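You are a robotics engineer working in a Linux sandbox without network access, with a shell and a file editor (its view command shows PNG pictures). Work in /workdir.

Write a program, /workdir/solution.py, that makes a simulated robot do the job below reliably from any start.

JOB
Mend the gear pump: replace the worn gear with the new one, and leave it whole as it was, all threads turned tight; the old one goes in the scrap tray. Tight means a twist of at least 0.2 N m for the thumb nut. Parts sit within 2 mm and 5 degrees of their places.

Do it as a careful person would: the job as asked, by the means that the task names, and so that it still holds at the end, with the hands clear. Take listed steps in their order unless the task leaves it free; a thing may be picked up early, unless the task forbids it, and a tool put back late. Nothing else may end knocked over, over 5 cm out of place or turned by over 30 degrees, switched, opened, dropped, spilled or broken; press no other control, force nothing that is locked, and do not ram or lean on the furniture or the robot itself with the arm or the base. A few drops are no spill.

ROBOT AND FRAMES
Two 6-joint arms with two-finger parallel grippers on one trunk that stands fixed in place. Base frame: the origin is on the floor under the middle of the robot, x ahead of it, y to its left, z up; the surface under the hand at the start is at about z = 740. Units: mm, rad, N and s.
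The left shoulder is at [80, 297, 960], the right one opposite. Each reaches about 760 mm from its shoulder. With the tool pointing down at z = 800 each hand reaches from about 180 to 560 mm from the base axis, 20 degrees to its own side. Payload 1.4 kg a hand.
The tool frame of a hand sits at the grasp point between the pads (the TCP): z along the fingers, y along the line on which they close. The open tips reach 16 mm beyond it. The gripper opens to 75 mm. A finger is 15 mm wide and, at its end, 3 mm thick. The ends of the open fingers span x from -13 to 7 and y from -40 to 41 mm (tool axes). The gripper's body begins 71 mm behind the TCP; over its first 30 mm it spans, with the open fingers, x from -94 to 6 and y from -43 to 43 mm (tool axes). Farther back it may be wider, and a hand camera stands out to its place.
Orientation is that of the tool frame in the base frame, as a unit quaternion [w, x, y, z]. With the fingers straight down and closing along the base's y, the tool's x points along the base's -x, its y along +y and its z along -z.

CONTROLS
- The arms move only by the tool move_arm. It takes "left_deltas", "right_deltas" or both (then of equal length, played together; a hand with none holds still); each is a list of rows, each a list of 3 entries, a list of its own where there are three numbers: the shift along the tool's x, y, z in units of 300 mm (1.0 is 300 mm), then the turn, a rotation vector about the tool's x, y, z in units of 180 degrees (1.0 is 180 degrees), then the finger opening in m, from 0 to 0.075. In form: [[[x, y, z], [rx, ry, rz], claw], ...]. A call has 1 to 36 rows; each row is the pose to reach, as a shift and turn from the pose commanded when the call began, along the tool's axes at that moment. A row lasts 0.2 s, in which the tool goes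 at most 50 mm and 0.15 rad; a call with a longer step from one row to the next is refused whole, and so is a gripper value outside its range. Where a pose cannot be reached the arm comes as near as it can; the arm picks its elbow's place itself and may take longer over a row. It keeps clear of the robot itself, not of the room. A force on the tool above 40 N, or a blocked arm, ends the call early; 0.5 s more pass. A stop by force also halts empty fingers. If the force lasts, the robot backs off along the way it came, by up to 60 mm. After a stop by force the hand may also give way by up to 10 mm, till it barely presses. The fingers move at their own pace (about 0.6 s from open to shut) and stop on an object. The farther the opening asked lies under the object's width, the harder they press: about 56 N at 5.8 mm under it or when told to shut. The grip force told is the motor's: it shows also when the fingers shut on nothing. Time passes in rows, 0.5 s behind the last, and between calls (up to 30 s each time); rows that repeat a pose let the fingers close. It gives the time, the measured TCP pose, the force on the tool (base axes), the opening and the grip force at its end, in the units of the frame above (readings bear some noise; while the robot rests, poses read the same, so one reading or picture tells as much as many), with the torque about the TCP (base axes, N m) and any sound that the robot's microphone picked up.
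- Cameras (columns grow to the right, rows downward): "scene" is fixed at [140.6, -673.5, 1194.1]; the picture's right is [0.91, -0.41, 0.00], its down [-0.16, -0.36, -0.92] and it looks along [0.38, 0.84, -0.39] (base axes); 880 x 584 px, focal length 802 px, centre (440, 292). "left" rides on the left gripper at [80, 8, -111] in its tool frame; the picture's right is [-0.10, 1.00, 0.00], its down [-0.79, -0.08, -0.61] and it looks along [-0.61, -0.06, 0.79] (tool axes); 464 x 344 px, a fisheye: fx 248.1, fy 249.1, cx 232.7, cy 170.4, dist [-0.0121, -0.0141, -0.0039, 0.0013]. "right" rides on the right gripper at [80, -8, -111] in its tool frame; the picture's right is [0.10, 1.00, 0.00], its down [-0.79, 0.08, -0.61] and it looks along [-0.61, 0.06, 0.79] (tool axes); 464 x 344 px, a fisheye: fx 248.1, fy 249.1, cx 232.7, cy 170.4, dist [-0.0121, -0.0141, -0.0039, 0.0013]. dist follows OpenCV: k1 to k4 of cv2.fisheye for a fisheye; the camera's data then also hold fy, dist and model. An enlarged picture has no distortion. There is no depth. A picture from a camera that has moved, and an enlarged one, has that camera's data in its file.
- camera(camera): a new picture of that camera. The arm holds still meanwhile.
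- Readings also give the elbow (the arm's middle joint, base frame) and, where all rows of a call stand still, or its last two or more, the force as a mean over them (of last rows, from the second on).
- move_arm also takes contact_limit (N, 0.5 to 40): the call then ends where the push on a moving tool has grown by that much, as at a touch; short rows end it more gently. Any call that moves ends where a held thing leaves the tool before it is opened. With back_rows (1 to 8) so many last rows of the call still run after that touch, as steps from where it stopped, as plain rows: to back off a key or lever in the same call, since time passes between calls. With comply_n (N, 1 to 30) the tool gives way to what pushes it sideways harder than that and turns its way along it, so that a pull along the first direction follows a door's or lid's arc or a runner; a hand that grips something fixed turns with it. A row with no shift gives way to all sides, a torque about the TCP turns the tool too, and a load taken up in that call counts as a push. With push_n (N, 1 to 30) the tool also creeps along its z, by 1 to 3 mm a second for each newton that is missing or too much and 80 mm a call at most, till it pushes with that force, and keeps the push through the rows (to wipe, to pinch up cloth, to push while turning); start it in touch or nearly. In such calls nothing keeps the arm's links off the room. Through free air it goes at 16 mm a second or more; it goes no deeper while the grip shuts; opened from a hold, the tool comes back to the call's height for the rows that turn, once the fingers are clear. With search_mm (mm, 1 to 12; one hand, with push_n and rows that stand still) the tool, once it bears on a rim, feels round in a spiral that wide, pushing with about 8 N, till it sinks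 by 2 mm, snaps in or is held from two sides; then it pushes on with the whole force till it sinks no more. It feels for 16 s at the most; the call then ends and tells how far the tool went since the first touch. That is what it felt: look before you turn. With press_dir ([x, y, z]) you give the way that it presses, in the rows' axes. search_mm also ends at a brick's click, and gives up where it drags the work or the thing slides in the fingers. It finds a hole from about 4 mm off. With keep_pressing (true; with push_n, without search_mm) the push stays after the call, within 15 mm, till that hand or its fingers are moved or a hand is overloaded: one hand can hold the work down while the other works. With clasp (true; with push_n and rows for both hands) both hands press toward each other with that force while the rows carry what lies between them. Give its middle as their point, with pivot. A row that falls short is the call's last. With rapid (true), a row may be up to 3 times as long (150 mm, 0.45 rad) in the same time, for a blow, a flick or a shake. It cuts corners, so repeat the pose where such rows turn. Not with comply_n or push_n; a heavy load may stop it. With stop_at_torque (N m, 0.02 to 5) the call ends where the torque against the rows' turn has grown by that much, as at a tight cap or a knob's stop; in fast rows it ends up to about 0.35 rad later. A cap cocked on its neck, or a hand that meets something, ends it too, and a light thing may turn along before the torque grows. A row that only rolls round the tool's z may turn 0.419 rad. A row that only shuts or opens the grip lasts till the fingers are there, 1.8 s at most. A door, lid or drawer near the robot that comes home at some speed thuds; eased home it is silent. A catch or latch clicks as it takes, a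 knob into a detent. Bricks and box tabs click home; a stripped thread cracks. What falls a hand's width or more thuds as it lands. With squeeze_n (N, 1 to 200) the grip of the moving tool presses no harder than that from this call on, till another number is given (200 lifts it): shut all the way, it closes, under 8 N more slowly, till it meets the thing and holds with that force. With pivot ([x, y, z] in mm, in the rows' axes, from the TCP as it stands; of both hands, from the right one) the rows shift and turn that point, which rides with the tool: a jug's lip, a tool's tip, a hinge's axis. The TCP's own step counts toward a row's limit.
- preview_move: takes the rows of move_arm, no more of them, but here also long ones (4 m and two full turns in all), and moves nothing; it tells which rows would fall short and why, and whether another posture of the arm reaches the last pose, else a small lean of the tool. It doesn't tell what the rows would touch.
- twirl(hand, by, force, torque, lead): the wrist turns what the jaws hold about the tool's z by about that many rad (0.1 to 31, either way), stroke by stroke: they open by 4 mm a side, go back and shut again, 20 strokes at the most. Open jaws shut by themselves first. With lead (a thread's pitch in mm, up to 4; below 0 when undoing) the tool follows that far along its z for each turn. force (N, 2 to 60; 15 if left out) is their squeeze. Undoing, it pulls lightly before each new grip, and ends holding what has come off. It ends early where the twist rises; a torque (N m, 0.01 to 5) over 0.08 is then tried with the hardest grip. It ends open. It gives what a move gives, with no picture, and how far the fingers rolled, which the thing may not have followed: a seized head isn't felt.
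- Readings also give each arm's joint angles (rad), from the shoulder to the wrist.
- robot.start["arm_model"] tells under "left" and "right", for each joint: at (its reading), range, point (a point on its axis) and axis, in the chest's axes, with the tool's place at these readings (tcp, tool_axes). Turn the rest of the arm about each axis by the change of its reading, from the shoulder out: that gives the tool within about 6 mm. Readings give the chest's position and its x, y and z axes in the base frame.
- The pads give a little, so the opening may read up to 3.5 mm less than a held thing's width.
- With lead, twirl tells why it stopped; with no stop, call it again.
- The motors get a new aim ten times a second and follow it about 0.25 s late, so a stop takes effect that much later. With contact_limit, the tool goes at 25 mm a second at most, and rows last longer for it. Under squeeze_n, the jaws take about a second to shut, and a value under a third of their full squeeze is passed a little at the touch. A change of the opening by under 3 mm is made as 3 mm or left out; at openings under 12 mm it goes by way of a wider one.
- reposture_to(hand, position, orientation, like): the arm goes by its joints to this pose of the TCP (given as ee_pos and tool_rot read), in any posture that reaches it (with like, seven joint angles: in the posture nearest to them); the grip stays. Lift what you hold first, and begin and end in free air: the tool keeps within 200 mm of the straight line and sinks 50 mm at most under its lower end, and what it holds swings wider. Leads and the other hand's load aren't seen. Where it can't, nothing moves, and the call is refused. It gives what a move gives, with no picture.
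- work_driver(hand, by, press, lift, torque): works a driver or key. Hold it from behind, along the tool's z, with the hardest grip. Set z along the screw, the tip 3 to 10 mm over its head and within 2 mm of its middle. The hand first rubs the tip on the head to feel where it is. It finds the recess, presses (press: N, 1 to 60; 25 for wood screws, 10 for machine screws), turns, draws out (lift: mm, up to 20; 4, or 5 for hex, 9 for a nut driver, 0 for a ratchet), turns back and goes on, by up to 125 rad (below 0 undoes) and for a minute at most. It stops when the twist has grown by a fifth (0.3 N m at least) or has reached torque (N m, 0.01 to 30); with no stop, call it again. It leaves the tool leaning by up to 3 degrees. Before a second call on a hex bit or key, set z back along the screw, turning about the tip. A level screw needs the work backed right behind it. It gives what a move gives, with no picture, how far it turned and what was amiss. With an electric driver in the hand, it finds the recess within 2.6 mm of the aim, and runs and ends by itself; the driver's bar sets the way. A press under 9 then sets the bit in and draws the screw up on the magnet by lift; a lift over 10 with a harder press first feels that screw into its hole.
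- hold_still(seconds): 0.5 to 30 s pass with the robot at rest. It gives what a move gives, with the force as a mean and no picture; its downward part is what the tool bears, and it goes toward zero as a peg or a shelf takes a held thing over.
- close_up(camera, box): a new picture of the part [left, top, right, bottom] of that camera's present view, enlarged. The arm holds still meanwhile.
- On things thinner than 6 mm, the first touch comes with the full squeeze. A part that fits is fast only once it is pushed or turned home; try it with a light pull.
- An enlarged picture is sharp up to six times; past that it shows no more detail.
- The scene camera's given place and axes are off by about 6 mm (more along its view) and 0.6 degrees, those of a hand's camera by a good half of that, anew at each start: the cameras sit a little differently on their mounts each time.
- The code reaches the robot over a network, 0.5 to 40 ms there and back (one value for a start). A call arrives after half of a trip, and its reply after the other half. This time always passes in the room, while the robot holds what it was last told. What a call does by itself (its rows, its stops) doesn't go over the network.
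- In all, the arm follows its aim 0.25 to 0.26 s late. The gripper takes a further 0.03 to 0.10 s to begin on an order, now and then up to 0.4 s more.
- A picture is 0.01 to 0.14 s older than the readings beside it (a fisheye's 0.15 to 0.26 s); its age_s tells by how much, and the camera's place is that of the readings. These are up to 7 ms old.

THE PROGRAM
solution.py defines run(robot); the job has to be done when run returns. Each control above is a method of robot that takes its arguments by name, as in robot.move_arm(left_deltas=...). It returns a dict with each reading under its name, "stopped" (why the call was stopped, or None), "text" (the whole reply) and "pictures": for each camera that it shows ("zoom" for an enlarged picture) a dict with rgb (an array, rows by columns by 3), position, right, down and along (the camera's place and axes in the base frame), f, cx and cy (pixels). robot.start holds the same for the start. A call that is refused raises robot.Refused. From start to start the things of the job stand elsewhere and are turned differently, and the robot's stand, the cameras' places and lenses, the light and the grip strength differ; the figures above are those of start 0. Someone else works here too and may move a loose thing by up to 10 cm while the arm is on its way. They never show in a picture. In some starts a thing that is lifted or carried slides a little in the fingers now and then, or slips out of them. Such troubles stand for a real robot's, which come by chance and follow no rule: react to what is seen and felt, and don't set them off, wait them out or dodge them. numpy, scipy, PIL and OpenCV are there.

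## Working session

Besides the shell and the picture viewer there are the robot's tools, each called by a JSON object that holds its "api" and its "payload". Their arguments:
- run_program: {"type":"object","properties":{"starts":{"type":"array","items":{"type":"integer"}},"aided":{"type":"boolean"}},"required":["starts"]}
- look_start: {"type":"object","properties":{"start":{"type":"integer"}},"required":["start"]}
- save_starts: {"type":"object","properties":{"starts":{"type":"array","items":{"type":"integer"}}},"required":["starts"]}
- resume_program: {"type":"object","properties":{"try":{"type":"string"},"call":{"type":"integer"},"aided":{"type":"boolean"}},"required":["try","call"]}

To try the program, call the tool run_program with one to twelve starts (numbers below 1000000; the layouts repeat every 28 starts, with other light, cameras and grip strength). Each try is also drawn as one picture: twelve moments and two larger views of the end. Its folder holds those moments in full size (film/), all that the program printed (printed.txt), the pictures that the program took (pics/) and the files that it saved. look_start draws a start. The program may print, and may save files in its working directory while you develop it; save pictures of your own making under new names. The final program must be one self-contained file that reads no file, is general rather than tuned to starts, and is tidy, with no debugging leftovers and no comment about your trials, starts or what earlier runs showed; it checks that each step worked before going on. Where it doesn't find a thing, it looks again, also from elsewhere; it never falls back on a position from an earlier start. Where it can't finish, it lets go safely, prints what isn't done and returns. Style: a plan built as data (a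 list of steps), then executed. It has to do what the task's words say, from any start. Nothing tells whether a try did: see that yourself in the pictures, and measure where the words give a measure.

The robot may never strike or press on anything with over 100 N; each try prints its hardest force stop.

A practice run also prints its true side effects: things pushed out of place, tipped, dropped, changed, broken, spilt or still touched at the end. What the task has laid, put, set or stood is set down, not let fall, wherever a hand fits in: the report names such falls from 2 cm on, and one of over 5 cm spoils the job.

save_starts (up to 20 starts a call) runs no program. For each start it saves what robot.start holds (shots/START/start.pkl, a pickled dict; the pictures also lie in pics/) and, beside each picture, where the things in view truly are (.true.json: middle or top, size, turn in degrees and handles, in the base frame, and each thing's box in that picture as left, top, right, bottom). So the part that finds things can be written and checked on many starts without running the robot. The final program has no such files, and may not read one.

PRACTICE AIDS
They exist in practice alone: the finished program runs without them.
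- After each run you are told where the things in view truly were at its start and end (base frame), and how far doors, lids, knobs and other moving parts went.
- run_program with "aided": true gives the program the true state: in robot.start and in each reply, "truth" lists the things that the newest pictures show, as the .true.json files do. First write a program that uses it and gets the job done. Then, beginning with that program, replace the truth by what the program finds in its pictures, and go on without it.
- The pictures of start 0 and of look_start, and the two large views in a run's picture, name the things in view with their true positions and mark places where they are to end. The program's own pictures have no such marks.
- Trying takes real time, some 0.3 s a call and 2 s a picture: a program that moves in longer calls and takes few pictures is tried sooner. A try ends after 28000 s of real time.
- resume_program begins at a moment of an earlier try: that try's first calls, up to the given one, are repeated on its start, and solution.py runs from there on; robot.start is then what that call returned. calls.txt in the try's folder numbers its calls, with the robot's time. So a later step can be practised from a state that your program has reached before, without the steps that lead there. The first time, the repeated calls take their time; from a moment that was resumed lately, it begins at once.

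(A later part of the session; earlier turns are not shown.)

```bash
cd /workdir/dev; cat job.py | sed -n 1,330p
```

```text
# ---------------------------------------------------------------- seeing and carrying

Way = namedtuple("Way", "cost yaw pitch grip goal")
NO_WAY = Way(np.inf, 0, 0, None, None)
EASY_PITCH = np.radians(15)
VANTAGES = [(320, 120), (290, 320), (400, -30), (420, 200), (270, -100), (270, 450), (420, -200), (420, 380)]
LOOKOUTS = [((-50, 0, 150), 0, 15), ((-20, 70, 150), -1.3, 10), ((-20, -70, 150), 1.3, 10), ((60, 0, 180), 0, -5)]
SLOPE = 1.9
COARSE, FINE = (4, 2.5, 1.5, 1, 0.6, 0.35), (2, 1.2, 0.6, 0.35)


class Bench:
    """What is known of the things on the table, and the skills of finding, taking and placing them."""

    def __init__(self, robot):
        self.left, self.right = Arm(robot, "left"), Arm(robot, "right")
        self.pump, self.holder, self.tray = Thing("pump"), Thing("gear holder"), Thing("scrap tray")
        self.new_gear, self.worn_gear, self.sound_gear = Thing("new gear"), Thing("worn gear"), Thing("sound gear")
        self.plate, self.cover = Thing("wear plate", pose([0, 0, PLATE_SEAT])), Thing("cover", pose([0, 0, COVER_SEAT]))
        self.nuts = [Thing("thumb nut", pose([x, y, NUT_SEAT])) for x, y in STUDS]
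        self.things = [self.pump, self.holder, self.tray, self.new_gear, self.worn_gear, self.sound_gear,
                       self.plate, self.cover, *self.nuts]
        self.bare_votes, self.clutter = np.zeros((2, *CELLS.shape[:2]))
        self.update_pump()

    def update_pump(self):
        seated = [thing for thing in self.things if thing.seat is not None]
        self.pump.parts = [(HOUSING, pose())] + [(thing.shape, thing.seat) for thing in seated]
        if self.pump.frame is not None:
            for thing in seated:
                thing.frame, thing.lost = self.pump.frame @ thing.seat, False

    def standing(self, *but):
        """The things that rest at known places."""
        return [thing for thing in self.things if thing.frame is not None and not thing.lost
                and thing not in (self.left.held, self.right.held, *but)]

    def blockers(self, arm, thing):
        """What may hide a thing from the arm's camera."""
        others = [other for other in self.standing(thing) if not (thing is self.pump and other.seat is not None)]
        held = [(arm.held.shape, arm.tool @ arm.hold)] if arm.held else []
        return arm.fingers() + held + [(other.shape, other.frame) for other in others]

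    def sight(self, arm, reach=10, view=None):
        """Corrects the arm from a close picture of its landmark; returns the picture if that worked."""
        mark = self.pump if arm is self.left else self.tray
        if view is None:
            arm.pause()
            view = arm.close_view(mark.cloud(arm.landmark), reach)
        guesses = [arm.landmark @ upright((0, 0, 0), yaw) for yaw in ((-0.08, 0, 0.08) if reach > 20 else (0,))]
        fit = search([view], mark.parts, guesses, reach, (8, 8, 8, 4, 4, 4), self.blockers(arm, mark), 2,
                     widths=COARSE if reach > 10 else FINE)
        before = arm.tool; shot('sight', view, mark.parts, fit, self.blockers(arm, mark))  #DEV
        if fit.score < 0.4 or fit.count < 80:
            log(f'  sight FAILED {fit.score:.2f} {fit.count}')  #DEV
            return self.sight(arm, 25, view) if reach < 25 else None
        arm.anchor(fit)
        log(f'  sight {fit.score:.2f} {fit.count} corr', dd(difference(arm.tool, before)))  #DEV
        mark.frame = arm.landmark
        self.update_pump()
        return view.seen_from(arm.tool @ arm.mount)

    def recognise(self, arm, thing, guesses, reach):
        """Takes a close picture around the guessed frames; if it shows the thing, notes where."""
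        view = arm.close_view(np.vstack([thing.cloud(guess) for guess in guesses]), reach + 4)
        blockers = self.blockers(arm, thing)
        tilt = 4 if arm.landmark is None else 1.5
        spread = (10, 10, 3, 8, 8, 10) if tilt_of(guesses[-1]) > 15 else (10, 10, 2 * tilt, tilt, tilt, 8)
        fit = search([view], thing.parts, guesses, reach, spread, blockers, max(1.5, reach / 14),
                     min(4 + len(guesses) // 8, 14), (2.5, 1.2, 0.6, 0.35) if thing.round else COARSE)
        whole = len(visible_edges(view, thing.parts, fit.frame, ())[0])
        found = (fit.score > (0.48 if thing.round or thing.lost else 0.4) and fit.count > max(50, 0.55 * whole)
                 and self.is_likely(arm, thing, fit.frame, [view], blockers))
        shot(thing.name, view, thing.parts, fit, blockers)  #DEV
        log(f'  look {thing.name} {found} {fit.score:.2f} {fit.count}/{whole} at', fit.frame[:3, 3], f'tilt {tilt_of(fit.frame):.0f} yaw {np.degrees(yaw_of(fit.frame)):.0f}')  #DEV
        if found:
            if thing.frame is not None and not thing.round and abs(wrap(yaw_of(fit.frame) - yaw_of(thing.frame))) > np.pi / 2:
                fit.frame = fit.frame @ upright((0, 0, 0), np.pi)
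            thing.frame, thing.lost = fit.frame, False
        return found

    def is_likely(self, arm, thing, frame, views, blockers):
        """Whether a loose part, fitted with this frame, has the right colour and stands where no other part does."""
        if not thing.kind.weight:
            return True
        centre = apply(frame, thing.shape.centre)
        taken = any(np.linalg.norm(other.middle - centre) < 12 for other in self.standing(thing) if other.round)
        log(f'    colour {colour_share(views, arm.table_colour, thing, frame, blockers):.2f} taken {taken}')  #DEV
        return not taken and colour_share(views, arm.table_colour, thing, frame, blockers) > 0.5

    def may_be_unseen(self, arm, thing):
        """Whether a thing may still lie where it was, though the camera doesn't make it out there."""
        view, blockers = arm.close_view(thing.cloud(thing.frame), 10), self.blockers(arm, thing)
        hidden = len(visible_edges(view, thing.parts, thing.frame, blockers)[0]) < 25
        return hidden or self.is_likely(arm, thing, thing.frame, [view], blockers)

    def look(self, arm, thing, reach=14):
        """Looks closely at a thing where it is thought to be."""
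        if thing.seat is not None:
            return self.sight(arm) is not None
        if thing.astray:
            pump_seen = self.sight(arm) is not None
            return self.recognise(arm, thing, [thing.frame], 6) or (pump_seen and self.may_be_unseen(arm, thing))
        arm.pause()
        point = [*thing.middle[:2], TABLE]
        return self.recognise(arm, thing, [thing.frame], reach) or self.recognise(arm, thing, list(thing.poses(point)), 25)

    def scan(self, arm, vantage, wanted):
        """Looks over the table from a high place, notes where it is bare, and looks for the lost things.

        Returns the places that looked likely.
        """
        self.travel(arm, arm.within_reach(tool_pose([*vantage, TABLE + 240], 0, np.radians(10))), 75)
        arm.pause()
        view = arm.wide_view()
        hand, hints = hand_clouds(arm.tool, arm.width), []
        hidden = hand + [thing.cloud(thing.frame) for thing in self.standing()]
        table = table_colour(view, hidden)
        arm.table_colours.append(table)
        if arm.landmark is not None:
            tint = from_above(view, tints(view, table, hidden), 0)
            self.bare_votes += (tint[..., 3] > 0.9) * np.where(looks_bare(tint), 1, -0.7)
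        for thing in wanted:
            if thing.lost:
                tint = tints(view, table, hand + [other.cloud(other.frame) for other in self.standing(self.tray)])
                for point in likely_places(view, tint, thing.kind, (self.clutter < 45) & (self.room_to_roll() > -20)):
                    hints.append(point)
                    if self.recognise(arm, thing, list(thing.poses(point)), 20 + thing.shape.radius / 5):
                        break
        return hints

    def find(self, arm, thing):
        """Looks for a thing from one place after another: first near where it was last seen, at last with the other arm."""
        other, pump = self.left if arm is self.right else self.right, self.pump.frame[:3, 3]
        vantages = [(by, (x, y * by.sign)) for by in (arm, other) for x, y in VANTAGES]
        loose, fell, circled = thing.kind.weight > 0, thing.astray, []
        thing.lost, thing.astray = True, False
        if thing.frame is not None:
            vantages[:0] = [(arm, thing.middle[:2] + off) for off in ((-70, 0), (-110, 110), (-110, -110), (30, 0))]
            if fell and np.linalg.norm((thing.middle - pump)[:2]) < 110:
                self.find_fallen(thing, pump)
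        for by, vantage in vantages:
            if not thing.lost:
                break
            hints = [point for point in self.scan(by, vantage, [thing])[:1] if all(np.linalg.norm(point - old) > 40 for old in circled)]
            if fell and not thing.lost and self.gaps_to_others(thing, thing.cloud(thing.frame)).min() < 12:
                self.find_fallen(thing, thing.middle)
            elif loose and thing.lost and hints and len(circled) < 4:
                circled += hints
                self.find_fallen(thing, hints[0])
        if loose and thing.lost:
            self.find_fallen(thing, pump)
        if thing.lost:
            raise Trouble(f"the {thing.name} was not found")
        self.clutter = np.minimum(self.clutter, SLOPE * np.maximum(self.room_beside([thing]) - 15, 0))

    def find_fallen(self, thing, about, again=True):
        """Looks from several sides for a thing that may lie on or against something else."""
        about, views, clues = np.array([*about[:2], TABLE]), [], []
        arm = self.left if about[1] > -60 else self.right
        if not arm.table_colours:
            self.scan(arm, about[:2] - [70, 0], [])
        box = box_points((-55, -80, 0), (55, 80, 70), (2, 2, 2)) * (1 if again else 0.4)
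        for off, yaw, pitch in LOOKOUTS:
            self.travel(arm, arm.within_reach(tool_pose(about + off, yaw, np.radians(pitch))), 75)
            if arm.landmark is not None:
                self.sight(arm)
            views.insert(0, arm.close_view(about + box + 20 * UP * (not again), 20 + thing.shape.radius))
            clues.insert(0, (self.colour_signs if thing.round else self.unexplained)(arm, views[0], thing))
        blockers = [(other.shape, other.frame) for other in self.standing(thing)]
        frames = (self.by_silhouette if thing.round else self.by_edges)(thing, about, views, clues)
        fits = [align(views, thing.parts, frame, frame, (8, 8, 8, 10, 10, 10), blockers, FINE if thing.round else COARSE) for frame in frames]
        fits = [fit for fit in fits if fit.count > 100 and self.may_rest(thing, fit.frame, np.zeros((1, 3)))[0]]
        fit = max(fits, key=lambda fit: fit.score, default=Fit(pose()))
        log(f'  fallen {thing.name} {fit.score:.2f} {fit.count} at', apply(fit.frame, thing.shape.centre), f'tilt {tilt_of(fit.frame):.0f}'); [shot(f'fallen{k}', v, thing.parts, fit, blockers) for k, v in enumerate(views)]  #DEV
        if fit.score > 0.2 and self.is_likely(arm, thing, fit.frame, views, blockers):
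            if fit.score > 0.27:
                thing.frame, thing.lost, thing.astray = fit.frame, False, True
            if again and (fit.score < 0.45 or np.linalg.norm((thing.middle - about)[:2]) > 60):
                self.find_fallen(thing, apply(fit.frame, thing.shape.centre), False)

    def colour_signs(self, arm, view, thing):
        """For each pixel: 1 if it has the lost thing's colour, -1 if not, and 0 where that tells nothing."""
        alike = [other.cloud(other.frame) for other in self.standing(thing) if other.kind.tint is thing.kind.tint]
        alike += [apply(self.pump.frame, cap) for cap in PORT_CAPS if thing.kind.tint is BRASS]
        tint = tints(view, arm.table_colour, hand_clouds(arm.tool, arm.width) + alike)
        return np.float32((2 * colour_match(tint * [0.6, 0.6, 1, 1], thing.kind) - 1) * tint[..., 3])

    def unexplained(self, arm, view, thing):
        """A view in which only those edges count that may be the lost thing's."""
        tint = tints(view, arm.table_colour, hand_clouds(arm.tool, arm.width))
        weights = np.ones(tint.shape[:2]) if thing.kind.tint is GREY else ndimage.maximum_filter(colour_match(tint, thing.kind), 9)
        pixels = np.stack(np.meshgrid(np.arange(tint.shape[1]), np.arange(tint.shape[0])), -1)
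        weights *= self.is_clear_of_clutter(view.at_height(pixels, TABLE))
        points, tangents = visible_edges(view, [(other.shape, other.frame) for other in self.standing(thing)], pose(), ())
        for start, end in zip(*(np.int32(view.project(points + way * tangents)) for way in (-1.7, 1.7))):
            cv2.line(weights, start, end, 0.15, 3)
        return view.heeding(cv2.GaussianBlur(np.float32(weights * tint[..., 3]), (0, 0), 1.5))

    def is_clear_of_clutter(self, points):
        cells = (points - CELLS[0, 0])[..., :2] / CELL
        return ndimage.map_coordinates(self.clutter, cells.T, order=0, mode="nearest").T < 10

    def gaps_to_others(self, thing, points):
        """How far the points lie from the other things."""
        gaps = np.full(len(points), np.inf)
        for other in self.standing(thing):
            if np.linalg.norm(other.middle - points.mean(0)) < other.shape.radius + 200:
                gaps = np.minimum(gaps, other.shape.distance(apply(inverse(other.frame), points)))
        return gaps

    def may_rest(self, thing, frame, shifts):
        """At which shifts of frame the thing is borne by the table or another thing, and not inside either."""
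        rim = thing.cloud(frame) + shifts[:, None]
        core = (rim + apply(frame, thing.shape.centre) + shifts[:, None]) / 2
        inside = ~self.is_open_air(thing, core)
        gaps = self.gaps_to_others(thing, rim.reshape(-1, 3)).reshape(len(shifts), -1).min(1)
        lowest = rim[..., 2].min(1) - TABLE
        return (np.minimum(gaps, lowest) < 12) & (lowest > -8) & (inside.mean(1) < 0.3)

    def is_open_air(self, thing, points):
        return ~np.any([other.shape.contains(apply(inverse(other.frame), points)) for other in self.standing(thing)], 0)

    def by_silhouette(self, thing, about, views, signs):
        """Rough frames in which a round thing best covers its colour in all views."""
        points = about + box_points((-110, -130, 6), (110, 130, 96), (56, 66, 23))
        points = points[self.is_open_air(thing, points) & self.is_clear_of_clutter(points)]
        placed = [item for point in blobs(views, signs, points, thing.shape.radius) for item in silhouette_fits(views, signs, thing, point)]
        return [frame for score, frame in sorted(placed, key=lambda item: -item[0])[:24] if score > 50]

    def by_edges(self, thing, about, views, heeded):
        """Rough frames of a flat thing: places found in the first view are followed along its rays in the others."""
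        centre, placed = thing.shape.centre, []
        guesses = [pose(about + 45 * UP - axes @ centre, axes) for axes in thing.tumbles()]
        starts = [item for guess in guesses for item in best_shifts(heeded[0], thing.parts, guess, 120, (), 5, 80)]
        for _, frame in sorted(starts, key=lambda item: -item[0])[:400]:
            shifts = np.outer(np.arange(-48, 49, 3), unit(apply(frame, centre) - views[0].eye))
            scores = sum(shift_scores(view, thing.parts, frame, shifts, (), 5, 80) for view in heeded)
            scores *= self.may_rest(thing, frame, shifts)
            placed.append((scores.max(), shifted(frame, shifts[scores.argmax()])))
        frames = [frame for _, frame in sorted(placed, key=lambda item: -item[0])[:16]]
        return frames + [frame @ TURNED_OVER for frame in frames if thing is self.cover]

    def check_grip(self, arm, view=None):
        """Measures how the held thing sits in the fingers."""
        thing = arm.held
        if view is None:
            arm.pause()
            view = arm.close_view(thing.cloud(arm.tool @ arm.hold), 10)
        view, blockers = view.seen_from(arm.mount), fingers(arm.width)
        point = arm.hold[:3, :3].T @ (arm.lever - arm.hold[:3, 3])
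        for tips, slides in (((0,), (0, 4)), (range(-30, 31, 6), (0, 5, 10))):
            guesses = [nudged(arm.hold, np.r_[0, 0, slide, 0, np.radians(tip), 0], point) for tip in tips for slide in slides]
            if thing.kind.shape is GEAR:
                guesses = [guess @ upright((0, 0, 0), yaw) for guess in guesses for yaw in np.radians([-10, 0, 10])]
            fit = search([view], thing.parts, guesses, 4 + len(tips) // 2, (3, 1.5, 3, 2, 5, 4), blockers, 1, 3 + len(tips) // 2, FINE)
            shot('held', view, thing.parts, fit, blockers)  #DEV
            log(f'  held {thing.name} {fit.score:.2f} {fit.count} moved', dd(difference(fit.frame, arm.hold)), f'tilt {tilt_of(arm.tool @ fit.frame):.1f} w {arm.width:.1f}')  #DEV
            if fit.score > 0.5:
                change = difference(fit.frame, arm.hold)
                slight = np.linalg.norm(change[:3]) + 30 * np.linalg.norm(change[3:]) < 2.5
                arm.hold = displaced(arm.hold, change / 2) if slight and arm.hold_seen else fit.frame
                arm.hold_seen = True
                return

    def clearance(self, tool, opening, arm=None):
        """The least gap from the hand, with what the arm holds, to the table and the things on it."""
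        own = hand_points(opening)
        points, margins = apply(tool, own), 0.07 * (16 - own[:, 2])
        if arm and arm.held:
            cloud = arm.held.cloud(tool @ arm.hold)
            points, margins = np.vstack([points, cloud]), np.r_[margins, np.zeros(len(cloud))]
        heights = ndimage.map_coordinates(self.clutter, ((points - CELLS[0, 0])[:, :2] / CELL).T, order=1, mode="nearest")
        gaps = points[:, 2] - TABLE - heights
        for thing in self.standing():
            if np.linalg.norm(thing.frame[:3, 3] - tool[:3, 3]) < thing.shape.radius + 200:
                gaps = np.minimum(gaps, thing.shape.distance(apply(inverse(thing.frame), points)))
        return (gaps - margins).min()

    def room_beside(self, things):
        """How far each cell of the table lies from these things."""
        room = np.full(CELLS.shape[:2], np.inf)
        for thing in things:
            local = apply(inverse(upright(thing.middle, yaw_of(thing.face_up))), CELLS)[..., :2]
            half = thing.shape.radius * 0.8 if thing.round else thing.shape.box[1, :2] + 20 * (thing is self.pump)
            room = np.minimum(room, np.linalg.norm(np.maximum(np.abs(local) - half, 0), axis=-1))
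        return room

    def room_to_roll(self):
        """How far each cell lies from the table's front edge."""
        rows = np.mean(self.bare_votes > 0, 1)
        return CELLS[..., 0] - CELLS[np.argmax(rows > rows.max() / 2), 0, 0]

    def note_clutter(self):
        """Takes all else that stands beside and behind the pump for a steep hill, to be kept clear of."""
        other = (self.bare_votes < 0) & (self.room_beside(self.standing()) > 20) & (CELLS[..., 0] > self.pump.frame[0, 3])
        other = cv2.morphologyEx(other.astype(np.uint8), cv2.MORPH_CLOSE, np.ones((7, 7), np.uint8))
        self.clutter = np.minimum(SLOPE * CELL * np.maximum(ndimage.distance_transform_edt(other) - 2, 0), 200)

    def park(self, arm):
        if not arm.parked:
            self.travel(arm, tool_pose([270, 380 * arm.sign, TABLE + 240], 0, EASY_PITCH), 75)
            arm.parked = True

    def travel(self, arm, target, opening=None):
        """Goes to target over what lies on the way; a held thing is carried no higher than it has to be."""
        other = self.right if arm is self.left else self.left
        if target[1, 3] * arm.sign < 370:
            self.park(other)
        arm.parked, start = False, arm.aim
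        width, gap = opening or arm.width, 14 if arm.held else 24
        way = [start, *arm.way(start, target, 20)]
        heights = np.array([frame[2, 3] for frame in way])
        levels = np.full(len(way), heights.min()) if arm.held else heights.copy()
        for index, frame in enumerate(way):
            while levels[index] < TABLE + 240:
                lack = gap - self.clearance(raised(frame, levels[index] - heights[index]), width, arm)
                if lack <= 0:
                    break
                levels[index] += max(lack, 3)
        apart = np.abs(np.subtract.outer(range(len(way)), range(len(way))))
        levels[[0, -1]] = np.maximum(levels, heights)[[0, -1]]
        levels = (levels - (24 if arm.held else 6) * np.maximum(apart - 1, 0)).max(1)
        way = [arm.within_reach(raised(frame, rise), 2) for frame, rise in zip(way, levels - heights)]
        if levels[0] > heights[0] + 1:
            arm.move(way[0], pace=12)
        arm.move(*way[1:], target, opening=opening, pace=32)
```

```bash
cd /workdir/dev; cat job.py | sed -n 331,600p
```

```text
    def strain(self, arm, thing, tool, hover):
        """How awkward it is to have the hand at a thing in this pose; infinite if it can't be had."""
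        slack = min(arm.slack(tool), arm.slack(raised(tool, hover))) - 2 * thing.kind.weight
        gap = self.clearance(tool, thing.opening()) if slack > 1 else -1
        if gap < 0:
            return np.inf
        pitch = -np.arcsin(np.clip(tool[2, 0], -1, 1))
        sideways = arm.heading(tool) - arm.bearing(tool[:3, 3])
        return 12 / slack + 2 / (gap + 1) + 0.2 * sideways ** 2 + 3 * (pitch - np.radians(10)) ** 2

    def grasps(self, arm, thing, pitches=range(-35, 50, 5)):
        """The ways in which the arm can take a thing by the best grip that there is room for, the easiest first."""
        for thing.grip in thing.grips():
            found = {}
            for pitch in np.radians(pitches):
                for yaw in np.radians(range(0, 360, 15)):
                    tool = thing.grasp(yaw, pitch)
                    key = (round(arm.heading(tool), 3), pitch)
                    if key not in found:
                        failures = sum(np.linalg.norm(difference(tool, old)[3:]) < 0.3 for old in thing.failed_grasps)
                        found[key] = Way(self.strain(arm, thing, tool, 35) + 2 * failures, *key, thing.grip, None)
            if any(way.cost < np.inf for way in found.values()):
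                return sorted(way for way in found.values() if way.cost < np.inf)
        return []

    def best_goal(self, arm, thing, hold, place, frame):
        """The easiest pose of the tool that has the thing, held so, at its place."""
        best, back = (np.inf, None), inverse(hold)
        if tilt_of(frame) > 150:
            frame = frame @ back @ pose(axes=turn([0, 0.6, 0])) @ hold
        for spin in np.radians(range(0, 360, 15 if place.period < np.pi else 360)):
            goal = place.frame_for(thing, upright((0, 0, 0), spin) @ frame) @ back
            best = min(best, (self.strain(arm, thing, goal, place.hover), goal), key=lambda item: item[0])
        return best

    def best_way(self, arm, thing, place, grasps):
        best, tried = NO_WAY, set()
        was_lost, thing.lost = thing.lost, True
        for way in grasps:
            key = way.pitch if thing.round and tilt_of(thing.frame) < 15 else way
            if way.cost < best.cost and key not in tried:
                tried.add(key)
                thing.grip = way.grip
                hold = inverse(thing.grasp(way.yaw, way.pitch)) @ thing.frame
                cost, goal = self.best_goal(arm, thing, hold, place, thing.frame)
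                if way.cost + cost < best.cost:
                    best = way._replace(cost=way.cost + cost, goal=goal)
        thing.lost = was_lost
        return best

    def free_spots(self, thing, arms, count=4):
        """Bare places with room for a thing, in easy reach of the arms and near the pump."""
        room = ndimage.distance_transform_edt(np.pad(self.bare_votes > 0, 1))[1:-1, 1:-1] * CELL
        room = np.minimum(room, self.room_beside(self.standing(thing)))
        need = thing.shape.radius + (30 if thing.shape is GEAR else 18)
        near = self.pump.frame[:3, 3] + [-70, 150 if arms == {self.left} else -150, 0]
        cost = np.linalg.norm(CELLS - near, axis=-1) + 12 * np.maximum(need - room, 0)
        for arm in arms:
            cost += 3 * np.maximum(np.abs(np.linalg.norm((CELLS - arm.base)[..., :2], axis=-1) - 360) - 60, 0)
        if thing.round:
            cost += 1.5 * np.maximum(130 - self.room_to_roll(), 0)
        cost[room < need - 16] = np.inf
        spots = []
        while len(spots) < count and cost.min() < np.inf:
            spots.append(CELLS.reshape(-1, 3)[cost.argmin()])
            cost[np.linalg.norm(CELLS - spots[-1], axis=-1) < 50] = np.inf
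        return spots

    def take(self, arm, thing, way):
        """Closes the hand on a thing after a look from just above it, and takes over its weight."""
        thing.grip = way.grip
        opening = thing.opening()
        roomy = self.clearance(thing.grasp(way.yaw, way.pitch, 20), 75) > 4
        self.travel(arm, thing.grasp(way.yaw, way.pitch, 40), 75 if roomy else opening)
        thing.failed_grasps.append(thing.grasp(way.yaw, way.pitch))
        for rise in (20, 0):
            before = thing.frame
            if not self.look(arm, thing, 26 if rise else 10):
                thing.lost = thing.seat is None
                raise Trouble(f"the {thing.name} was not seen where it had been")
            moved = np.linalg.norm(thing.middle - apply(before, thing.shape.centre))
            if moved > (35 if rise else 12) or thing.frame[:3, 2] @ before[:3, 2] < 0.9:
                raise Trouble(f"the {thing.name} has moved")
            if not rise:
                arm.settle(thing.grasp(way.yaw, way.pitch, 18), opening=opening, within=2.5, height=4)
            arm.settle(thing.grasp(way.yaw, way.pitch, rise), pace=8, within=1.2 if not rise else 3, height=1 if not rise else 4)
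        self.close_on(arm, thing)
        self.lift(arm)
        thing.failed_grasps.clear()

    def close_on(self, arm, thing):
        height, width = thing.grip.height, thing.grip.width
        arm.grip(0)
        log(f'  closed on {thing.name} w {arm.width:.1f} F', arm.force, arm.torque)  #DEV
        if not width - 4 < arm.width < width + 3:
            arm.grip(thing.opening())
            thing.astray = thing.seat is None
            raise Trouble(f"the fingers missed the {thing.name}")
        hold = inverse(arm.tool) @ thing.frame
        arm.lever = apply(hold, [0, 0, height]) * [1, 0, 1]
        arm.hold = shifted(hold, arm.lever - apply(hold, [0, 0, height]))
        arm.held, arm.held_width, arm.hold_seen = thing, arm.width, False

    def lift(self, arm):
        """Raises the held thing clear of its seat or of the table."""
        thing, start = arm.held, arm.tool
        arm.t0 = _R[0].t  #DEV
        arm.goal = arm.read
        arm.exert(*np.outer([0.5, 1], thing.kind.weight * UP))
        for rise in (16, 24, 32):
            arm.move(raised(start, rise), pace=4)
            log('  lifted', dd(difference(arm.tool, start)), arm.force)  #DEV
            if arm.tool[2, 3] > start[2, 3] + 5:
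                break
        else:
            self.let_go(arm)
            raise Trouble(f"the {thing.name} did not come up")
        arm.settle(raised(start, 12 + (thing.kind.entry + 4 if thing.seat is not None or thing.astray else 8)), pace=4, within=3, height=4)
        thing.seat, thing.astray = None, False
        self.update_pump()

    def let_go(self, arm):
        thing = arm.held
        arm.relax()
        thing.frame, arm.held = arm.tool @ arm.hold, None
        arm.grip(arm.width + thing.grip.play)
        self.update_pump()

    def goal_at(self, arm, place, rough):
        return place.frame_for(arm.held, rough @ arm.hold) @ inverse(arm.hold)

    def set_down(self, arm, spot, rough):
        """Lowers the held thing till the top bears it, and lets go."""
        thing = arm.held
        self.travel(arm, raised(self.goal_at(arm, spot, rough), 22))
        self.check_grip(arm)
        goal = self.goal_at(arm, spot, rough)
        arm.settle(raised(goal, 7), within=2.5, pace=8)
        arm.move(goal, pace=3)
        arm.exert(*np.outer(np.linspace(thing.kind.weight, -1.2, 4)[1:], UP))
        log('  down', dd(difference(arm.tool, goal)), arm.force)  #DEV
        if arm.tool[2, 3] > goal[2, 3] + 12:
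            self.bare_votes[np.linalg.norm((CELLS - spot.point)[..., :2], axis=-1) < thing.shape.radius] = -1
            arm.exert(thing.kind.weight * UP)
            raise Trouble(f"something lies where the {thing.name} was to go")
        self.let_go(arm)
        thing.frame = spot.frame_for(thing, thing.frame)
        if spot.tilt in thing.kind.topples:
            thing.lost = True
            arm.move(arm.within_reach(arm.aim @ pose([0, 0, -70])), pace=8)

    def put_aside(self, arm):
        thing, frame = arm.held, arm.tool @ arm.hold
        for tilt in sorted(thing.kind.rests + thing.kind.topples, key=lambda tilt: abs(tilt - tilt_of(frame))):
            for spot in (Spot(point, tilt) for point in self.free_spots(thing, {arm}, 8)):
                cost, goal = self.best_goal(arm, thing, arm.hold, spot, frame)
                if cost < 9:
                    return self.set_down(arm, spot, goal)
        raise Trouble(f"there is no free place for the {thing.name}")

    def make_ready(self, arm):
        """Before the right arm works it takes its bearings from the tray, which may have been moved."""
        if arm is self.right and arm.parked:
            self.find(arm, self.tray)
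            arm.set_landmark(self.tray.frame)
            for off, yaw in (((-90, 50, 170), -0.5), ((-70, -40, 150), 0.5)):
                self.sight(arm, 14)
                self.travel(arm, arm.within_reach(tool_pose(self.tray.frame[:3, 3] + off, yaw, EASY_PITCH)), 75)
            if self.sight(arm, 14) is None:
                raise Trouble("the scrap tray was not seen well")

    def pass_on(self, thing, arm):
        """Moves a thing to a free place within the arm's reach, as near upright as one grasp allows; tells if it could."""
        tilt, options = tilt_of(thing.frame), []
        rests = [rest for rest in thing.kind.rests + thing.kind.topples if rest < tilt + 10]
        for carrier in (self.left, self.right) if thing.seat is None else (self.left,):
            grasps = self.grasps(carrier, thing)
            for point in self.free_spots(thing, {carrier, arm}) if grasps else []:
                for spot in (Spot(point, rest) for rest in rests):
                    way = self.best_way(carrier, thing, spot, grasps)
                    options.append((way.cost + spot.tilt / 8 + 3 * (carrier is not arm), carrier, spot, way))
        cost, carrier, spot, way = min(options, key=lambda option: option[0], default=(np.inf, 0, 0, 0))
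        if cost == np.inf:
            return False
        log(f'  relay {thing.name} by {carrier.side} to', spot.point, spot.tilt, f'cost {way.cost:.2f}', np.degrees([way.yaw, way.pitch]), tuple(way.grip)[1:], 'goal pitch', -np.degrees(np.arcsin(way.goal[2, 0])).round())  #DEV
        self.make_ready(carrier)
        self.take(carrier, thing, way)
        self.set_down(carrier, spot, way.goal)
        self.travel(carrier, carrier.within_reach(tool_pose(spot.point + 110 * UP, carrier.bearing(spot.point), EASY_PITCH)), 75)
        if thing.lost or not self.look(carrier, thing):
            self.find(carrier, thing)
        return True

    def bring_near(self, arm, thing, place, pitches=range(-35, 50, 5)):
        """Sets a thing upright and passes it on by way of the table, till the arm can take it to place."""
        for count in range(7):
            way = self.best_way(arm, thing, place, self.grasps(arm, thing, pitches)) if tilt_of(thing.frame) < 15 else NO_WAY
            log(f'  direct {thing.name} cost {way.cost:.2f}', np.degrees([way.yaw, way.pitch]))  #DEV
            if way.cost < 3 + 2 * count or not self.pass_on(thing, arm):
                break
        else:
            way = NO_WAY
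        if way is NO_WAY:
            raise Trouble(f"neither arm can bring the {thing.name} to its place")
        return way
```

```bash
cd /workdir/dev; cat steps.py main.py devrun.py dbg.py log.py
```

```text
# ---------------------------------------------------------------- the job

THREAD, HEAD, TIGHT = 6.0, 19.5, 0.45


class Job(Bench):
    """The steps of the repair. Each can be begun anew from whatever state a trouble has left."""

    def ready_hands(self):
        for arm in (self.right, self.left):
            self.park(arm)
            for yaw in (0.5, -0.5, 0):
                arm.pause()
                if arm.calibrate():
                    break
                arm.move(tool_pose(arm.aim[:3, 3], yaw, EASY_PITCH))

    def over_pump(self, off, yaw, reach=10):
        arm = self.left
        self.travel(arm, arm.within_reach(tool_pose(self.pump.frame[:3, 3] + off, yaw, EASY_PITCH)), 75)
        return self.sight(arm, reach)

    def find_pump(self):
        arm = self.left
        arm.landmark, self.pump.lost = None, True
        for vantage in VANTAGES:
            self.scan(arm, vantage, [self.holder, self.pump])
            if not self.pump.lost:
                break
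        else:
            raise Trouble("the pump was not found")
        self.holder.lost = True
        arm.set_landmark(self.pump.frame)
        self.sight(arm, 30)
        views = [self.over_pump(off, yaw, 14) for off, yaw in
                 (((-50, 0, 170), 0), ((-40, 70, 140), -1.1), ((-40, -70, 140), 0.9), ((-30, 0, 130), 0))]
        if sum(view is not None for view in views) < 3:
            raise Trouble("the pump was not seen well")

    def survey(self):
        wanted = [self.tray, self.holder, self.new_gear]
        x, y = self.pump.frame[:2, 3]
        for count, vantage in enumerate([(x - 170, y + 200), (x - 170, y), (x - 170, y - 200), (x - 70, y - 260)] + VANTAGES):
            self.scan(self.left, vantage, wanted)
            if count >= 3 and not any(thing.lost for thing in wanted):
                break
        for thing in (self.tray, self.new_gear):
            if thing.lost:
                self.find(self.right, thing)
        self.note_clutter()
        Image.fromarray(np.uint8(np.dstack([self.clutter, (self.bare_votes > 0) * 120, self.clutter * 0]))[::-1, ::-1]).save('map.png')  #DEV

    def lay_out_new_gear(self):
        self.bring_near(self.left, self.new_gear, Seat(self.pump, pose([0, 0, 75]), 0), range(0, 30, 5))

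    def sweep(self, stud):
        """The pitch, and the least and greatest yaw, with which the left hand can turn the nut on a stud."""
        arm, head, best = self.left, apply(self.pump.frame, [*stud, NUT_SEAT + HEAD]), (0, None)
        yaws = arm.bearing(head) + np.radians(np.arange(-130, 131, 5))
        for pitch in np.radians([15, 20, 25, 30]):
            fits = [min(arm.slack(tool_pose(head + rise * UP, yaw, pitch, 9.5)) for rise in (-5, 30)) > 7 for yaw in yaws]
            runs, count = ndimage.label(fits)
            for run in range(1, count + 1):
                if np.sum(runs == run) > best[0] + 6:
                    best = np.sum(runs == run), (pitch, *yaws[runs == run][[0, -1]])
        if best[1] is None:
            raise Trouble("a thumb nut is out of reach")
        return best[1]

    def stroke(self, nut, pitch, start, end, **options):
        """Turns the held nut from one yaw to another, following the thread; returns why it stopped early, if it did."""
        arm, rise = self.left, (end - start) / (2 * np.pi)
        stopped = arm.move(nut.grasp(end, pitch, rise), depth=9.5, **options)
        nut.seat = raised(nut.seat, (arm.heading(arm.tool) - start) / (2 * np.pi))
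        self.update_pump()
        return stopped

    def grip_nut(self, nut, yaw, pitch):
        arm, nut.grip = self.left, NUT_GRIPS[0]
        self.travel(arm, nut.grasp(yaw, pitch, 32), 75)
        if self.sight(arm) is None:
            raise Trouble("the pump was not seen well")
        arm.settle(nut.grasp(yaw, pitch, 20), opening=48, within=3, height=4)
        arm.settle(nut.grasp(yaw, pitch, 8), pace=8, within=2.5, height=3)
        arm.settle(nut.grasp(yaw, pitch), opening=36, pace=4, height=1.2)
        self.close_on(arm, nut)

    def regrip(self, nut, yaw, pitch):
        arm = self.left
        arm.held, arm.effort = None, np.zeros(3)
        arm.grip(36)
        arm.settle(nut.grasp(yaw, pitch), depth=9.5, within=3.5, height=2.5)
        self.close_on(arm, nut)

    def unscrew(self, index):
        arm, nut = self.left, self.nuts[index]
        if nut.seat is not None:
            pitch, low, high = self.sweep(STUDS[index])
            log('sweep', np.degrees([pitch, low, high]))  #DEV
            self.grip_nut(nut, low, pitch)
            for _ in range(int(2.2 * THREAD * 2 * np.pi / (high - low))):
                start = arm.tool
                arm.effort = 3.5 * UP * (nut.seat[2, 3] > NUT_SEAT + THREAD / 2)
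                self.stroke(nut, pitch, low, high)
                log(f'  stroke z {nut.seat[2, 3]:.1f} rose {arm.tool[2, 3] - start[2, 3]:.1f}', dd(difference(arm.tool, arm.aim)), arm.force, arm.torque)  #DEV
                if arm.tool[2, 3] - start[2, 3] > 5:
                    break
                nut.seat[2, 3] = min(nut.seat[2, 3], NUT_SEAT + THREAD)
                self.regrip(nut, low, pitch)
            else:
                raise Trouble("a thumb nut does not come off")
            arm.effort = nut.kind.weight * UP
            arm.settle(nut.grasp(high, pitch, 18), pace=4, within=3, height=4)
            nut.seat = None
            self.update_pump()
            self.put_aside(arm)

    def lift_off(self, name, side):
        """Moves a part from the pump to where the arm on that side can fetch it."""
        thing = getattr(self, name)
        if thing.seat is not None and not self.pass_on(thing, getattr(self, side)):
            raise Trouble(f"the {thing.name} can't be moved aside")

    def gear_in(self, view, bore):
        """The fit of the gear in a bore, in the pump's frame, and how brown the gear's face is."""
        blockers = self.left.fingers() + [(HOUSING, self.pump.frame)]
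        guesses = [self.pump.frame @ upright([*bore, GEAR_SEAT], yaw) for yaw in np.radians(range(0, 30, 5))]
        fit = search([view], self.worn_gear.parts, guesses, 1, (0.6, 0.6, 0.6, 1, 1, 6), blockers, 1, 6, (1, 0.6, 0.35))
        face = apply(self.pump.frame, np.c_[arc(*bore, 12), np.full(36, PLATE_SEAT)])
        red, _, blue = np.log(np.median(sample(view.rgb, view.project(face)[None])[0], 0) + 8.0)
        shot(f'bore{bore[1]}', view, self.worn_gear.parts, fit, blockers)  #DEV
        log(f'  bore {bore} {fit.score:.2f} {fit.count} phase {np.degrees(yaw_of(inverse(self.pump.frame) @ fit.frame)):.1f} brown {red - blue:.2f}')  #DEV
        return upright([*bore, GEAR_SEAT], yaw_of(inverse(self.pump.frame) @ fit.frame)), fit.score, red - blue

    def views_of_gears(self):
        for off, yaw in (((-20, 0, 120), 0), ((10, 0, 110), 0.3), ((0, 30, 120), -1.0), ((0, -30, 120), 1.0)):
            view = self.over_pump(off, yaw)
            if view is not None:
                yield view

    def tell_gears_apart(self):
        for view in self.views_of_gears():
            sound, worn = sorted((self.gear_in(view, bore) for bore in BORES), key=lambda gear: gear[2])
            if worn[2] - sound[2] > 0.15 and min(worn[1], sound[1]) > 0.4:
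                self.worn_gear.seat, self.sound_gear.seat = worn[0], sound[0]
                return self.update_pump()
        raise Trouble("the worn gear can't be told from the sound one")

    def in_tray(self):
        gear = self.worn_gear
        local = apply(inverse(self.tray.frame) @ gear.frame, GEAR.centre)
        return not gear.lost and np.all(np.abs(local) < [60, 45, 34])

    def scrap_worn_gear(self):
        arm, gear = self.right, self.worn_gear
        self.make_ready(arm)
        if not self.in_tray():
            way = self.bring_near(arm, gear, Spot(self.tray.frame[:3, 3] + 4 * UP))
            self.make_ready(arm)
            self.take(arm, gear, way)
            self.travel(arm, raised(way.goal, 40))
            if self.sight(arm, 25) is None:
                raise Trouble("the scrap tray has moved")
            self.set_down(arm, Spot(self.tray.frame[:3, 3] + 4 * UP), way.goal)
            self.travel(arm, arm.within_reach(raised(arm.aim, 70)), 75)
            gear.lost = not self.look(arm, gear)
        if not self.in_tray():
            raise Trouble("the worn gear is not seen in the scrap tray")

    def height_over(self, seat):
        arm = self.left
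        return (arm.tool @ arm.hold)[2, 3] - seat.point[2]

    def line_up(self, seat, rough):
        """Brings the held thing just over its seat by sight; returns the tool's pose for the thing seated."""
        arm, entry = self.left, self.left.held.kind.entry
        for count in range(5):
            self.sight(arm)
            self.check_grip(arm)
            goal = self.goal_at(arm, seat, rough)
            miss = difference(seat.frame_for(arm.held, arm.tool @ arm.hold), arm.tool @ arm.hold)
            log('  line up', dd(miss))  #DEV
            off = np.linalg.norm(miss[:2]) + 25 * abs(miss[5])
            if count == 4 or (off < 0.7 + 0.2 * count and np.linalg.norm(miss[3:5]) < 0.03 and -miss[2] < entry + 6):
                return goal
            if off > 3:
                arm.settle(raised(goal, max(-miss[2], entry + 4)), pace=6)
            arm.settle(raised(goal, entry + 3.5), pace=6, within=0.6, height=1.2)

    def slide_in(self, seat, goal, end):
        """Lowers the held thing in short steps, against its drift, and stirs it where it catches; tells if it got down."""
        arm, kind = self.left, self.left.held.kind
        stalls, push = 0, 0.0
        while stalls < 9 and self.height_over(seat) > end + 1.5:
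            height = self.height_over(seat)
            entered = height < kind.entry - 2.5
            if entered:
                goal = shifted(goal, (arm.tool[:3, 3] - goal[:3, 3]) * [0.5, 0.5, 0])
            arm.goal = arm.read_for(raised(goal, max(end, height - (4 if entered else 2))))
            stir = arc(0, 0, 0.25 * stalls)[::4] * (-1) ** stalls if stalls > 2 else []
            arm.exert(*[[x, y, kind.weight - push] for x, y in [*stir, (0, 0), (0, 0)]])
            miss = difference(arm.goal, arm.read)
            arm.trim += miss * [0.5, 0.5, 0, 0.5, 0.5, 0.5] * (not entered)
            sank = height - self.height_over(seat)
            log(f'  slide stalls {stalls} push {push:.1f} height {self.height_over(seat):.1f}', dd(-miss), arm.force)  #DEV
            stalls += sank < 0.7
            push = min(push + 0.5, 1.5 + entered) if sank < 0.7 else max(push - 0.3 * (sank > 3), 0)
        return self.height_over(seat) <= end + 1.5

    def insert(self, seat, rough, end):
        """Lets the held thing slide into its seat, down to the height end over it."""
        arm, thing = self.left, self.left.held
        self.travel(arm, raised(self.goal_at(arm, seat, rough), seat.hover))
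        for _ in range(6):
            goal = self.line_up(seat, rough)
            trim = arm.trim.copy()
            if self.slide_in(seat, goal, end):
                return
            arm.trim, arm.effort = trim, thing.kind.weight * UP
            arm.settle(raised(goal, thing.kind.entry + 6), pace=4, within=2, height=3)
        raise Trouble(f"the {thing.name} does not go into its place")

    def lies_in(self, thing, local):
        """Looks whether a part lies in the pump as it should; if not, it counts as lost."""
        thing.seat, thing.astray = local, False
        self.update_pump()
        for off, yaw in (((-50, 0, 110), 0), ((-40, 50, 110), -0.9), ((-40, -50, 110), 0.9)):
            view = self.over_pump(off, yaw)
            if view is not None:
                guesses = [self.pump.frame @ raised(local, rise) for rise in (0, 4, 9, 15, 22)]
                blockers = self.blockers(self.left, thing)
                fit = search([view], thing.parts, guesses, 2, (0.7, 0.7, 3, 2, 2, 4), blockers, 1, 8, FINE)
                shot('seated', view, thing.parts, fit, blockers)  #DEV
                fit.frame = inverse(self.pump.frame) @ fit.frame
                log(f'  seated {thing.name} {fit.score:.2f} {fit.count}', dd(difference(fit.frame, local)))  #DEV
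                if (fit.score > 0.42 and abs(fit.frame[2, 3] - local[2, 3]) < 2 and tilt_of(fit.frame) < 3
                        and self.is_likely(self.left, thing, thing.frame, [view], blockers)):
                    return True
        thing.seat, thing.lost, thing.astray = None, True, True
        self.update_pump()
        return False

    def fit_part(self, thing, local, period):
        arm, seat = self.left, Seat(self.pump, local, period)
        way = self.bring_near(arm, thing, seat, range(0, 35, 5))
        self.take(arm, thing, way)
        self.insert(seat, way.goal, 0)
        arm.exert(-2 * UP)
        log(f'  home {self.height_over(seat):.1f}')  #DEV
        self.let_go(arm)
        if not self.lies_in(thing, local):
            raise Trouble(f"the {thing.name} does not lie as it should")

    def fit_new_gear(self):
        for view in self.views_of_gears():
            seat, score, _ = self.gear_in(view, self.sound_gear.seat[:2, 3])
            if score > 0.4:
                self.sound_gear.seat = seat
                break
        sound = self.sound_gear.seat
        self.fit_part(self.new_gear, upright([0, -sound[1, 3], GEAR_SEAT], np.pi / 12 - yaw_of(sound)), np.pi / 6)

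    def put_back(self, name, height):
        self.fit_part(getattr(self, name), pose([0, 0, height]), 2 * np.pi)

    def has_caught(self):
        """Tries the held nut with a light pull."""
        arm = self.left
        before = arm.tool[2, 3]
        arm.exert(3.5 * UP, 3.5 * UP)
        rise = arm.tool[2, 3] - before
        log(f'  pull rose {rise:.1f}')  #DEV
        if rise > 3.5:
            arm.exert(*np.outer([2, 1, 0, -1, -2, -2.5], UP))
        else:
            arm.exert(np.zeros(3))
        return rise <= 3.5

    def start_nut(self, index):
        """Sets a nut on its stud and turns it till its thread has caught."""
        arm, nut = self.left, self.nuts[index]
        pitch, low, high = self.sweep(STUDS[index])
        seat = Seat(self.pump, pose([*STUDS[index], NUT_SEAT]), 0)
        self.take(arm, nut, self.bring_near(arm, nut, seat, [np.degrees(pitch)]))
        self.insert(seat, tool_pose(seat.point + HEAD * UP, high, pitch, 9.5), THREAD)
        for _ in range(4):
            nut.seat, arm.effort = raised(seat.local, THREAD), -2.5 * UP
            self.update_pump()
            self.stroke(nut, pitch, high, low, stop_at_torque=0.25)
            if self.has_caught():
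                return self.regrip(nut, high, pitch)
            if self.height_over(seat) > THREAD + 3:
                break
            self.regrip(nut, high, pitch)
        nut.seat = None
        self.update_pump()
        raise Trouble("the thread of a thumb nut does not catch")

    def screw_on(self, index):
        """Runs a nut down its stud till it meets the cover."""
        arm, nut = self.left, self.nuts[index]
        pitch, low, high = self.sweep(STUDS[index])
        if nut.seat is None:
            self.start_nut(index)
        else:
            self.grip_nut(nut, high, pitch)
        stops = 0
        while nut.seat[2, 3] > NUT_SEAT - 3:
            arm.effort = -2 * UP
            stops = stops + 1 if self.stroke(nut, pitch, high, low, stop_at_torque=0.25) else 0
            log(f'  stroke z {nut.seat[2, 3]:.1f} tool {arm.tool[2, 3]:.1f}', dd(difference(arm.tool, arm.aim)), arm.force, arm.torque, stops)  #DEV
            if stops and nut.seat[2, 3] < NUT_SEAT + 0.4 * stops + 0.1:
                self.let_go(arm)
                nut.seat[2, 3] = NUT_SEAT
                return self.update_pump()
            if stops == 3:
                break
            self.regrip(nut, high, pitch)
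        self.let_go(arm)
        nut.seat[2, 3] = NUT_SEAT + THREAD / 3
        self.unscrew(index)
        raise Trouble("a thumb nut does not run down as it should")

    def tighten(self, index):
        """Turns a nut on in small steps, till the twist is well over what is asked for, friction of the joints included."""
        arm, nut = self.left, self.nuts[index]
        pitch, low, high = self.sweep(STUDS[index])
        first = min(high, (low + high) / 2 + 0.7)
        self.grip_nut(nut, first, pitch)
        for _ in range(4):
            yaw, twists = first, [0, 0]
            while yaw > max(low + 0.1, first - 2):
                yaw -= np.clip(TIGHT - twists[-1], 0.15, 0.4) / 2.5
                arm.move(nut.grasp(yaw, pitch), depth=9.5)
                lag = arm.heading(arm.tool) - yaw
                twists.append((arm.torque[2] + 10 * lag) / 2)
                log(f'  twist {np.degrees(first - yaw):.0f} {twists[-1]:.2f} lag {np.degrees(lag):.1f}', arm.torque, arm.force, arm.width)  #DEV
                if min(twists[-2:]) > TIGHT:
                    return self.let_go(arm)
            self.regrip(nut, first, pitch)
        raise Trouble("a thumb nut does not get tight")

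    def clear_hands(self):
        for arm in (self.left, self.right):
            self.park(arm)

    def empty_hands(self):
        for arm in (self.left, self.right):
            if arm.held and arm.held.seat is not None:
                self.let_go(arm)
            elif arm.held:
                self.put_aside(arm)

    def recover(self):
        """Brings things back in order after a trouble: the hands empty, and each loose part known and on the table."""
        self.empty_hands()
        for thing in (self.new_gear, self.worn_gear, self.plate, self.cover, *self.nuts):
            if thing.astray and thing.seat is not None:
                self.lies_in(thing, thing.seat)
            if thing.frame is not None and (thing.lost or thing.astray):
                self.find(self.left if thing.frame[1, 3] > -60 else self.right, thing)
                scrapped = thing is self.worn_gear and self.in_tray()
                if thing.astray and not scrapped and not self.pass_on(thing, self.left):
                    raise Trouble(f"the {thing.name} lies where it can't be gripped")
                thing.astray = False


CROSSWISE = (0, 2, 1, 3)
PLAN = [
    ("get the hands ready", Job.ready_hands),
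    ("find the pump", Job.find_pump),
    ("find the new gear, the tray and free places", Job.survey),
    ("stand the new gear up within reach", Job.lay_out_new_gear),
    *[(f"take off thumb nut {index + 1}", Job.unscrew, index) for index in range(4)],
    ("take off the cover", Job.lift_off, "cover", "left"),
    ("take off the wear plate", Job.lift_off, "plate", "left"),
    ("tell the worn gear from the sound one", Job.tell_gears_apart),
    ("take out the worn gear", Job.lift_off, "worn_gear", "right"),
    ("put the worn gear in the scrap tray", Job.scrap_worn_gear),
    ("fit the new gear", Job.fit_new_gear),
    ("put the wear plate back", Job.put_back, "plate", PLATE_SEAT),
    ("put the cover back", Job.put_back, "cover", COVER_SEAT),
    *[(f"screw on thumb nut {index + 1}", Job.screw_on, index) for index in CROSSWISE],
    *[(f"tighten thumb nut {index + 1}", Job.tighten, index) for index in CROSSWISE],
    ("take the hands clear", Job.clear_hands),
]

TRIES = 6


def carry_out(job, robot, label, action, *args):
    """Tries a step of the plan till it has worked; tells if it did."""
    for _ in range(TRIES):
        try:
            job.recover()
            action(job, *args)
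            return True
        except (Trouble, robot.Refused, ValueError, cv2.error) as trouble:
            log('TROUBLE', trouble); isinstance(trouble, Trouble) or log(__import__('traceback').format_exc())  #DEV
            print(f"While trying to {label}: {trouble}.")
    return False


def run(robot):
    robot = Counting(robot)  #DEV
    job = Job(robot)
    for index, step in enumerate(PLAN):
        mark(job, index); log('STEP', index, step[0], 'call', _R[0].n, 't', _R[0].t)  #DEV
        if not carry_out(job, robot, *step):
            for leave in (job.empty_hands, job.clear_hands):
                try:
                    leave()
                except (Trouble, robot.Refused) as trouble:
                    print(f"While leaving off: {trouble}.")
            print("Not done:", "; ".join(step[0] for step in PLAN[index:]))
            return
    print("The pump is mended, and the worn gear is in the scrap tray.")

_STEP=[0];_DROPS={}
def play(job, first, last):
    for index in range(first, last):
        mark(job, index); log('STEP', index, PLAN[index][0], 'call', _R[0].n, 't', _R[0].t); _STEP[0]=index
        if not carry_out(job, _R[0], *PLAN[index]):
            print('FAILED at', index); return
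    mark(job, last)
_send=Arm.send
def _dropping(self, commands, opening=None, **options):
    thing=self.held;when=_DROPS.get(_STEP[0])
    if thing is not None and when is not None and thing.seat is None:
        if not hasattr(thing,'t1') or thing.t1[0]!=_STEP[0]: thing.t1=(_STEP[0],0)
        rows=thing.t1[1];thing.t1=(_STEP[0],rows+len(commands))
        if rows+len(commands)>when:
            del _DROPS[_STEP[0]];k=max(1,when-rows)
            _send(self,commands[:k],opening,**options);self.held=None
            _send(self,commands[k-1:k],min(75,self.width+14));_send(self,commands[k-1:k],0);self.held=thing
            self.check_hold()
    return _send(self,commands,opening,**options)
Arm.send=_dropping
def upgrade(job):
    for t in job.things:
        t.astray=getattr(t,'astray',False);t.failed_grasps=getattr(t,'failed_grasps',[])
        if t.grip is not None and len(t.grip)==8 and t.grip.aside==20: t.grip=t.grip._replace(aside=0)
        if not isinstance(getattr(t,'grip',None),tuple): t.grip=t.kind.grips[0]
    for a in (job.left,job.right):
        if not hasattr(a,'table_colours'): a.table_colours=[np.zeros(3)]
    if job.clutter.shape!=CELLS.shape[:2]: job.clutter,job.bare_votes=(np.pad(a,((0,0),(50,10))) for a in (job.clutter,job.bare_votes))
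    return job
from PIL import Image
def overlay(view,parts,frame,blockers=(),up=2,color=(255,0,255)):
    im=cv2.resize(view.rgb,None,fx=up,fy=up,interpolation=cv2.INTER_CUBIC)
    p,t=visible_edges(view,parts,frame,blockers)
    for u,v in view.project(apply(frame,p))*up: cv2.circle(im,(int(u*8-4),int(v*8-4)),8,color,-1,cv2.LINE_AA,3)
    return im
def tile(ims,out='/tmp/m.png',cols=3,w=None):
    if w: ims=[cv2.resize(i,(w,int(w*i.shape[0]/i.shape[1])),interpolation=cv2.INTER_AREA) for i in ims]
    H=max(i.shape[0] for i in ims);W=max(i.shape[1] for i in ims)
    M=np.zeros((H*((len(ims)+cols-1)//cols),W*min(cols,len(ims)),3),np.uint8)
    for k,i in enumerate(ims): M[k//cols*H:k//cols*H+i.shape[0],k%cols*W:k%cols*W+i.shape[1]]=i
    Image.fromarray(M).save(out)
def given(pic):
    u,_,v=np.linalg.svd(np.array([pic['right'],pic['down'],pic['along']]).T)
    return pose(pic['position'],u@v)
np.set_printoptions(precision=2,suppress=True,linewidth=200)

import time,pickle,os,sys
_log=open('log.txt','w');_R=[None];_N=[0]
def log(*a): print(*a,file=_log,flush=True)
def short(r): return ' | '.join(l for l in r['text'].split('\n') if not l.startswith(('left_','right_','chest','t:')) and 'joints allow' not in l)
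def dd(d): return np.r_[d[:3],np.degrees(d[3:])].round(1)
def shot(tag,view,parts,fit,blockers=()):
    _N[0]+=1;n=f'{_R[0].n if _R[0] else 0:04d}_{tag.replace(" ","")}'
    os.makedirs('o',exist_ok=True)
    Image.fromarray(overlay(view,parts,fit.frame,blockers,up=1)).save(f'o/{n}.jpg',quality=88)
    pickle.dump(dict(jpg=cv2.imencode('.jpg',view.rgb,[cv2.IMWRITE_JPEG_QUALITY,95])[1],focal=view.focal,middle=view.middle,dist=view.dist,place=view.place,frame=fit.frame,
        parts=[(_name(s),p) for s,p in parts],blockers=[(_name(s),p) for s,p in blockers]),open(f'o/{n}.pkl','wb'))
def _shapes(): return dict(HOUSING=HOUSING,PLATE=PLATE,COVER=COVER,NUT=NUT,GEAR=GEAR,TRAY=TRAY,HOLDER=HOLDER,F0=FINGERS[-1],F1=FINGERS[1])
def _name(s): return next(k for k,v in _shapes().items() if v is s)
class Counting:
    def __init__(s,robot,n=0): s.r=robot;s.n=n;s.start=robot.start;s.Refused=robot.Refused;s.last=robot.start;s.t=0;_R[0]=s
    def __getattr__(s,name):
        if name.startswith('__'): raise AttributeError(name)
        f=getattr(s.r,name)
        def g(**k):
            s.last=f(**k);s.n+=1;s.t=s.last.get('t') or s.t;return s.last
        return g
class _P(pickle.Pickler):
    def persistent_id(s,o):
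        if isinstance(o,Shape): return 'S'+_name(o)
        if isinstance(o,Kind): return 'K'+next(k for k,v in KINDS.items() if v is o)
        if isinstance(o,Counting): return 'R'
        if isinstance(o,type) and o.__name__ in ('Job','Arm','Thing','Seat','Spot','Way','Grip'): return 'C'+o.__name__
class _U(pickle.Unpickler):
    def persistent_load(s,k): return _R[0] if k=='R' else _shapes()[k[1:]] if k[0]=='S' else KINDS[k[1:]] if k[0]=='K' else globals()[k[1:]]
def mark(job,index):
    n=_R[0].n;_P(open(f'state{n}.pkl','wb')).dump((job,index));log(f'MARK call {n} t {_R[0].t} next step {index}')
def restore(robot,run,n):
    Counting(robot,n);return _U(open(f'/workdir/runs/{run}/state{n}.pkl','rb')).load()
```

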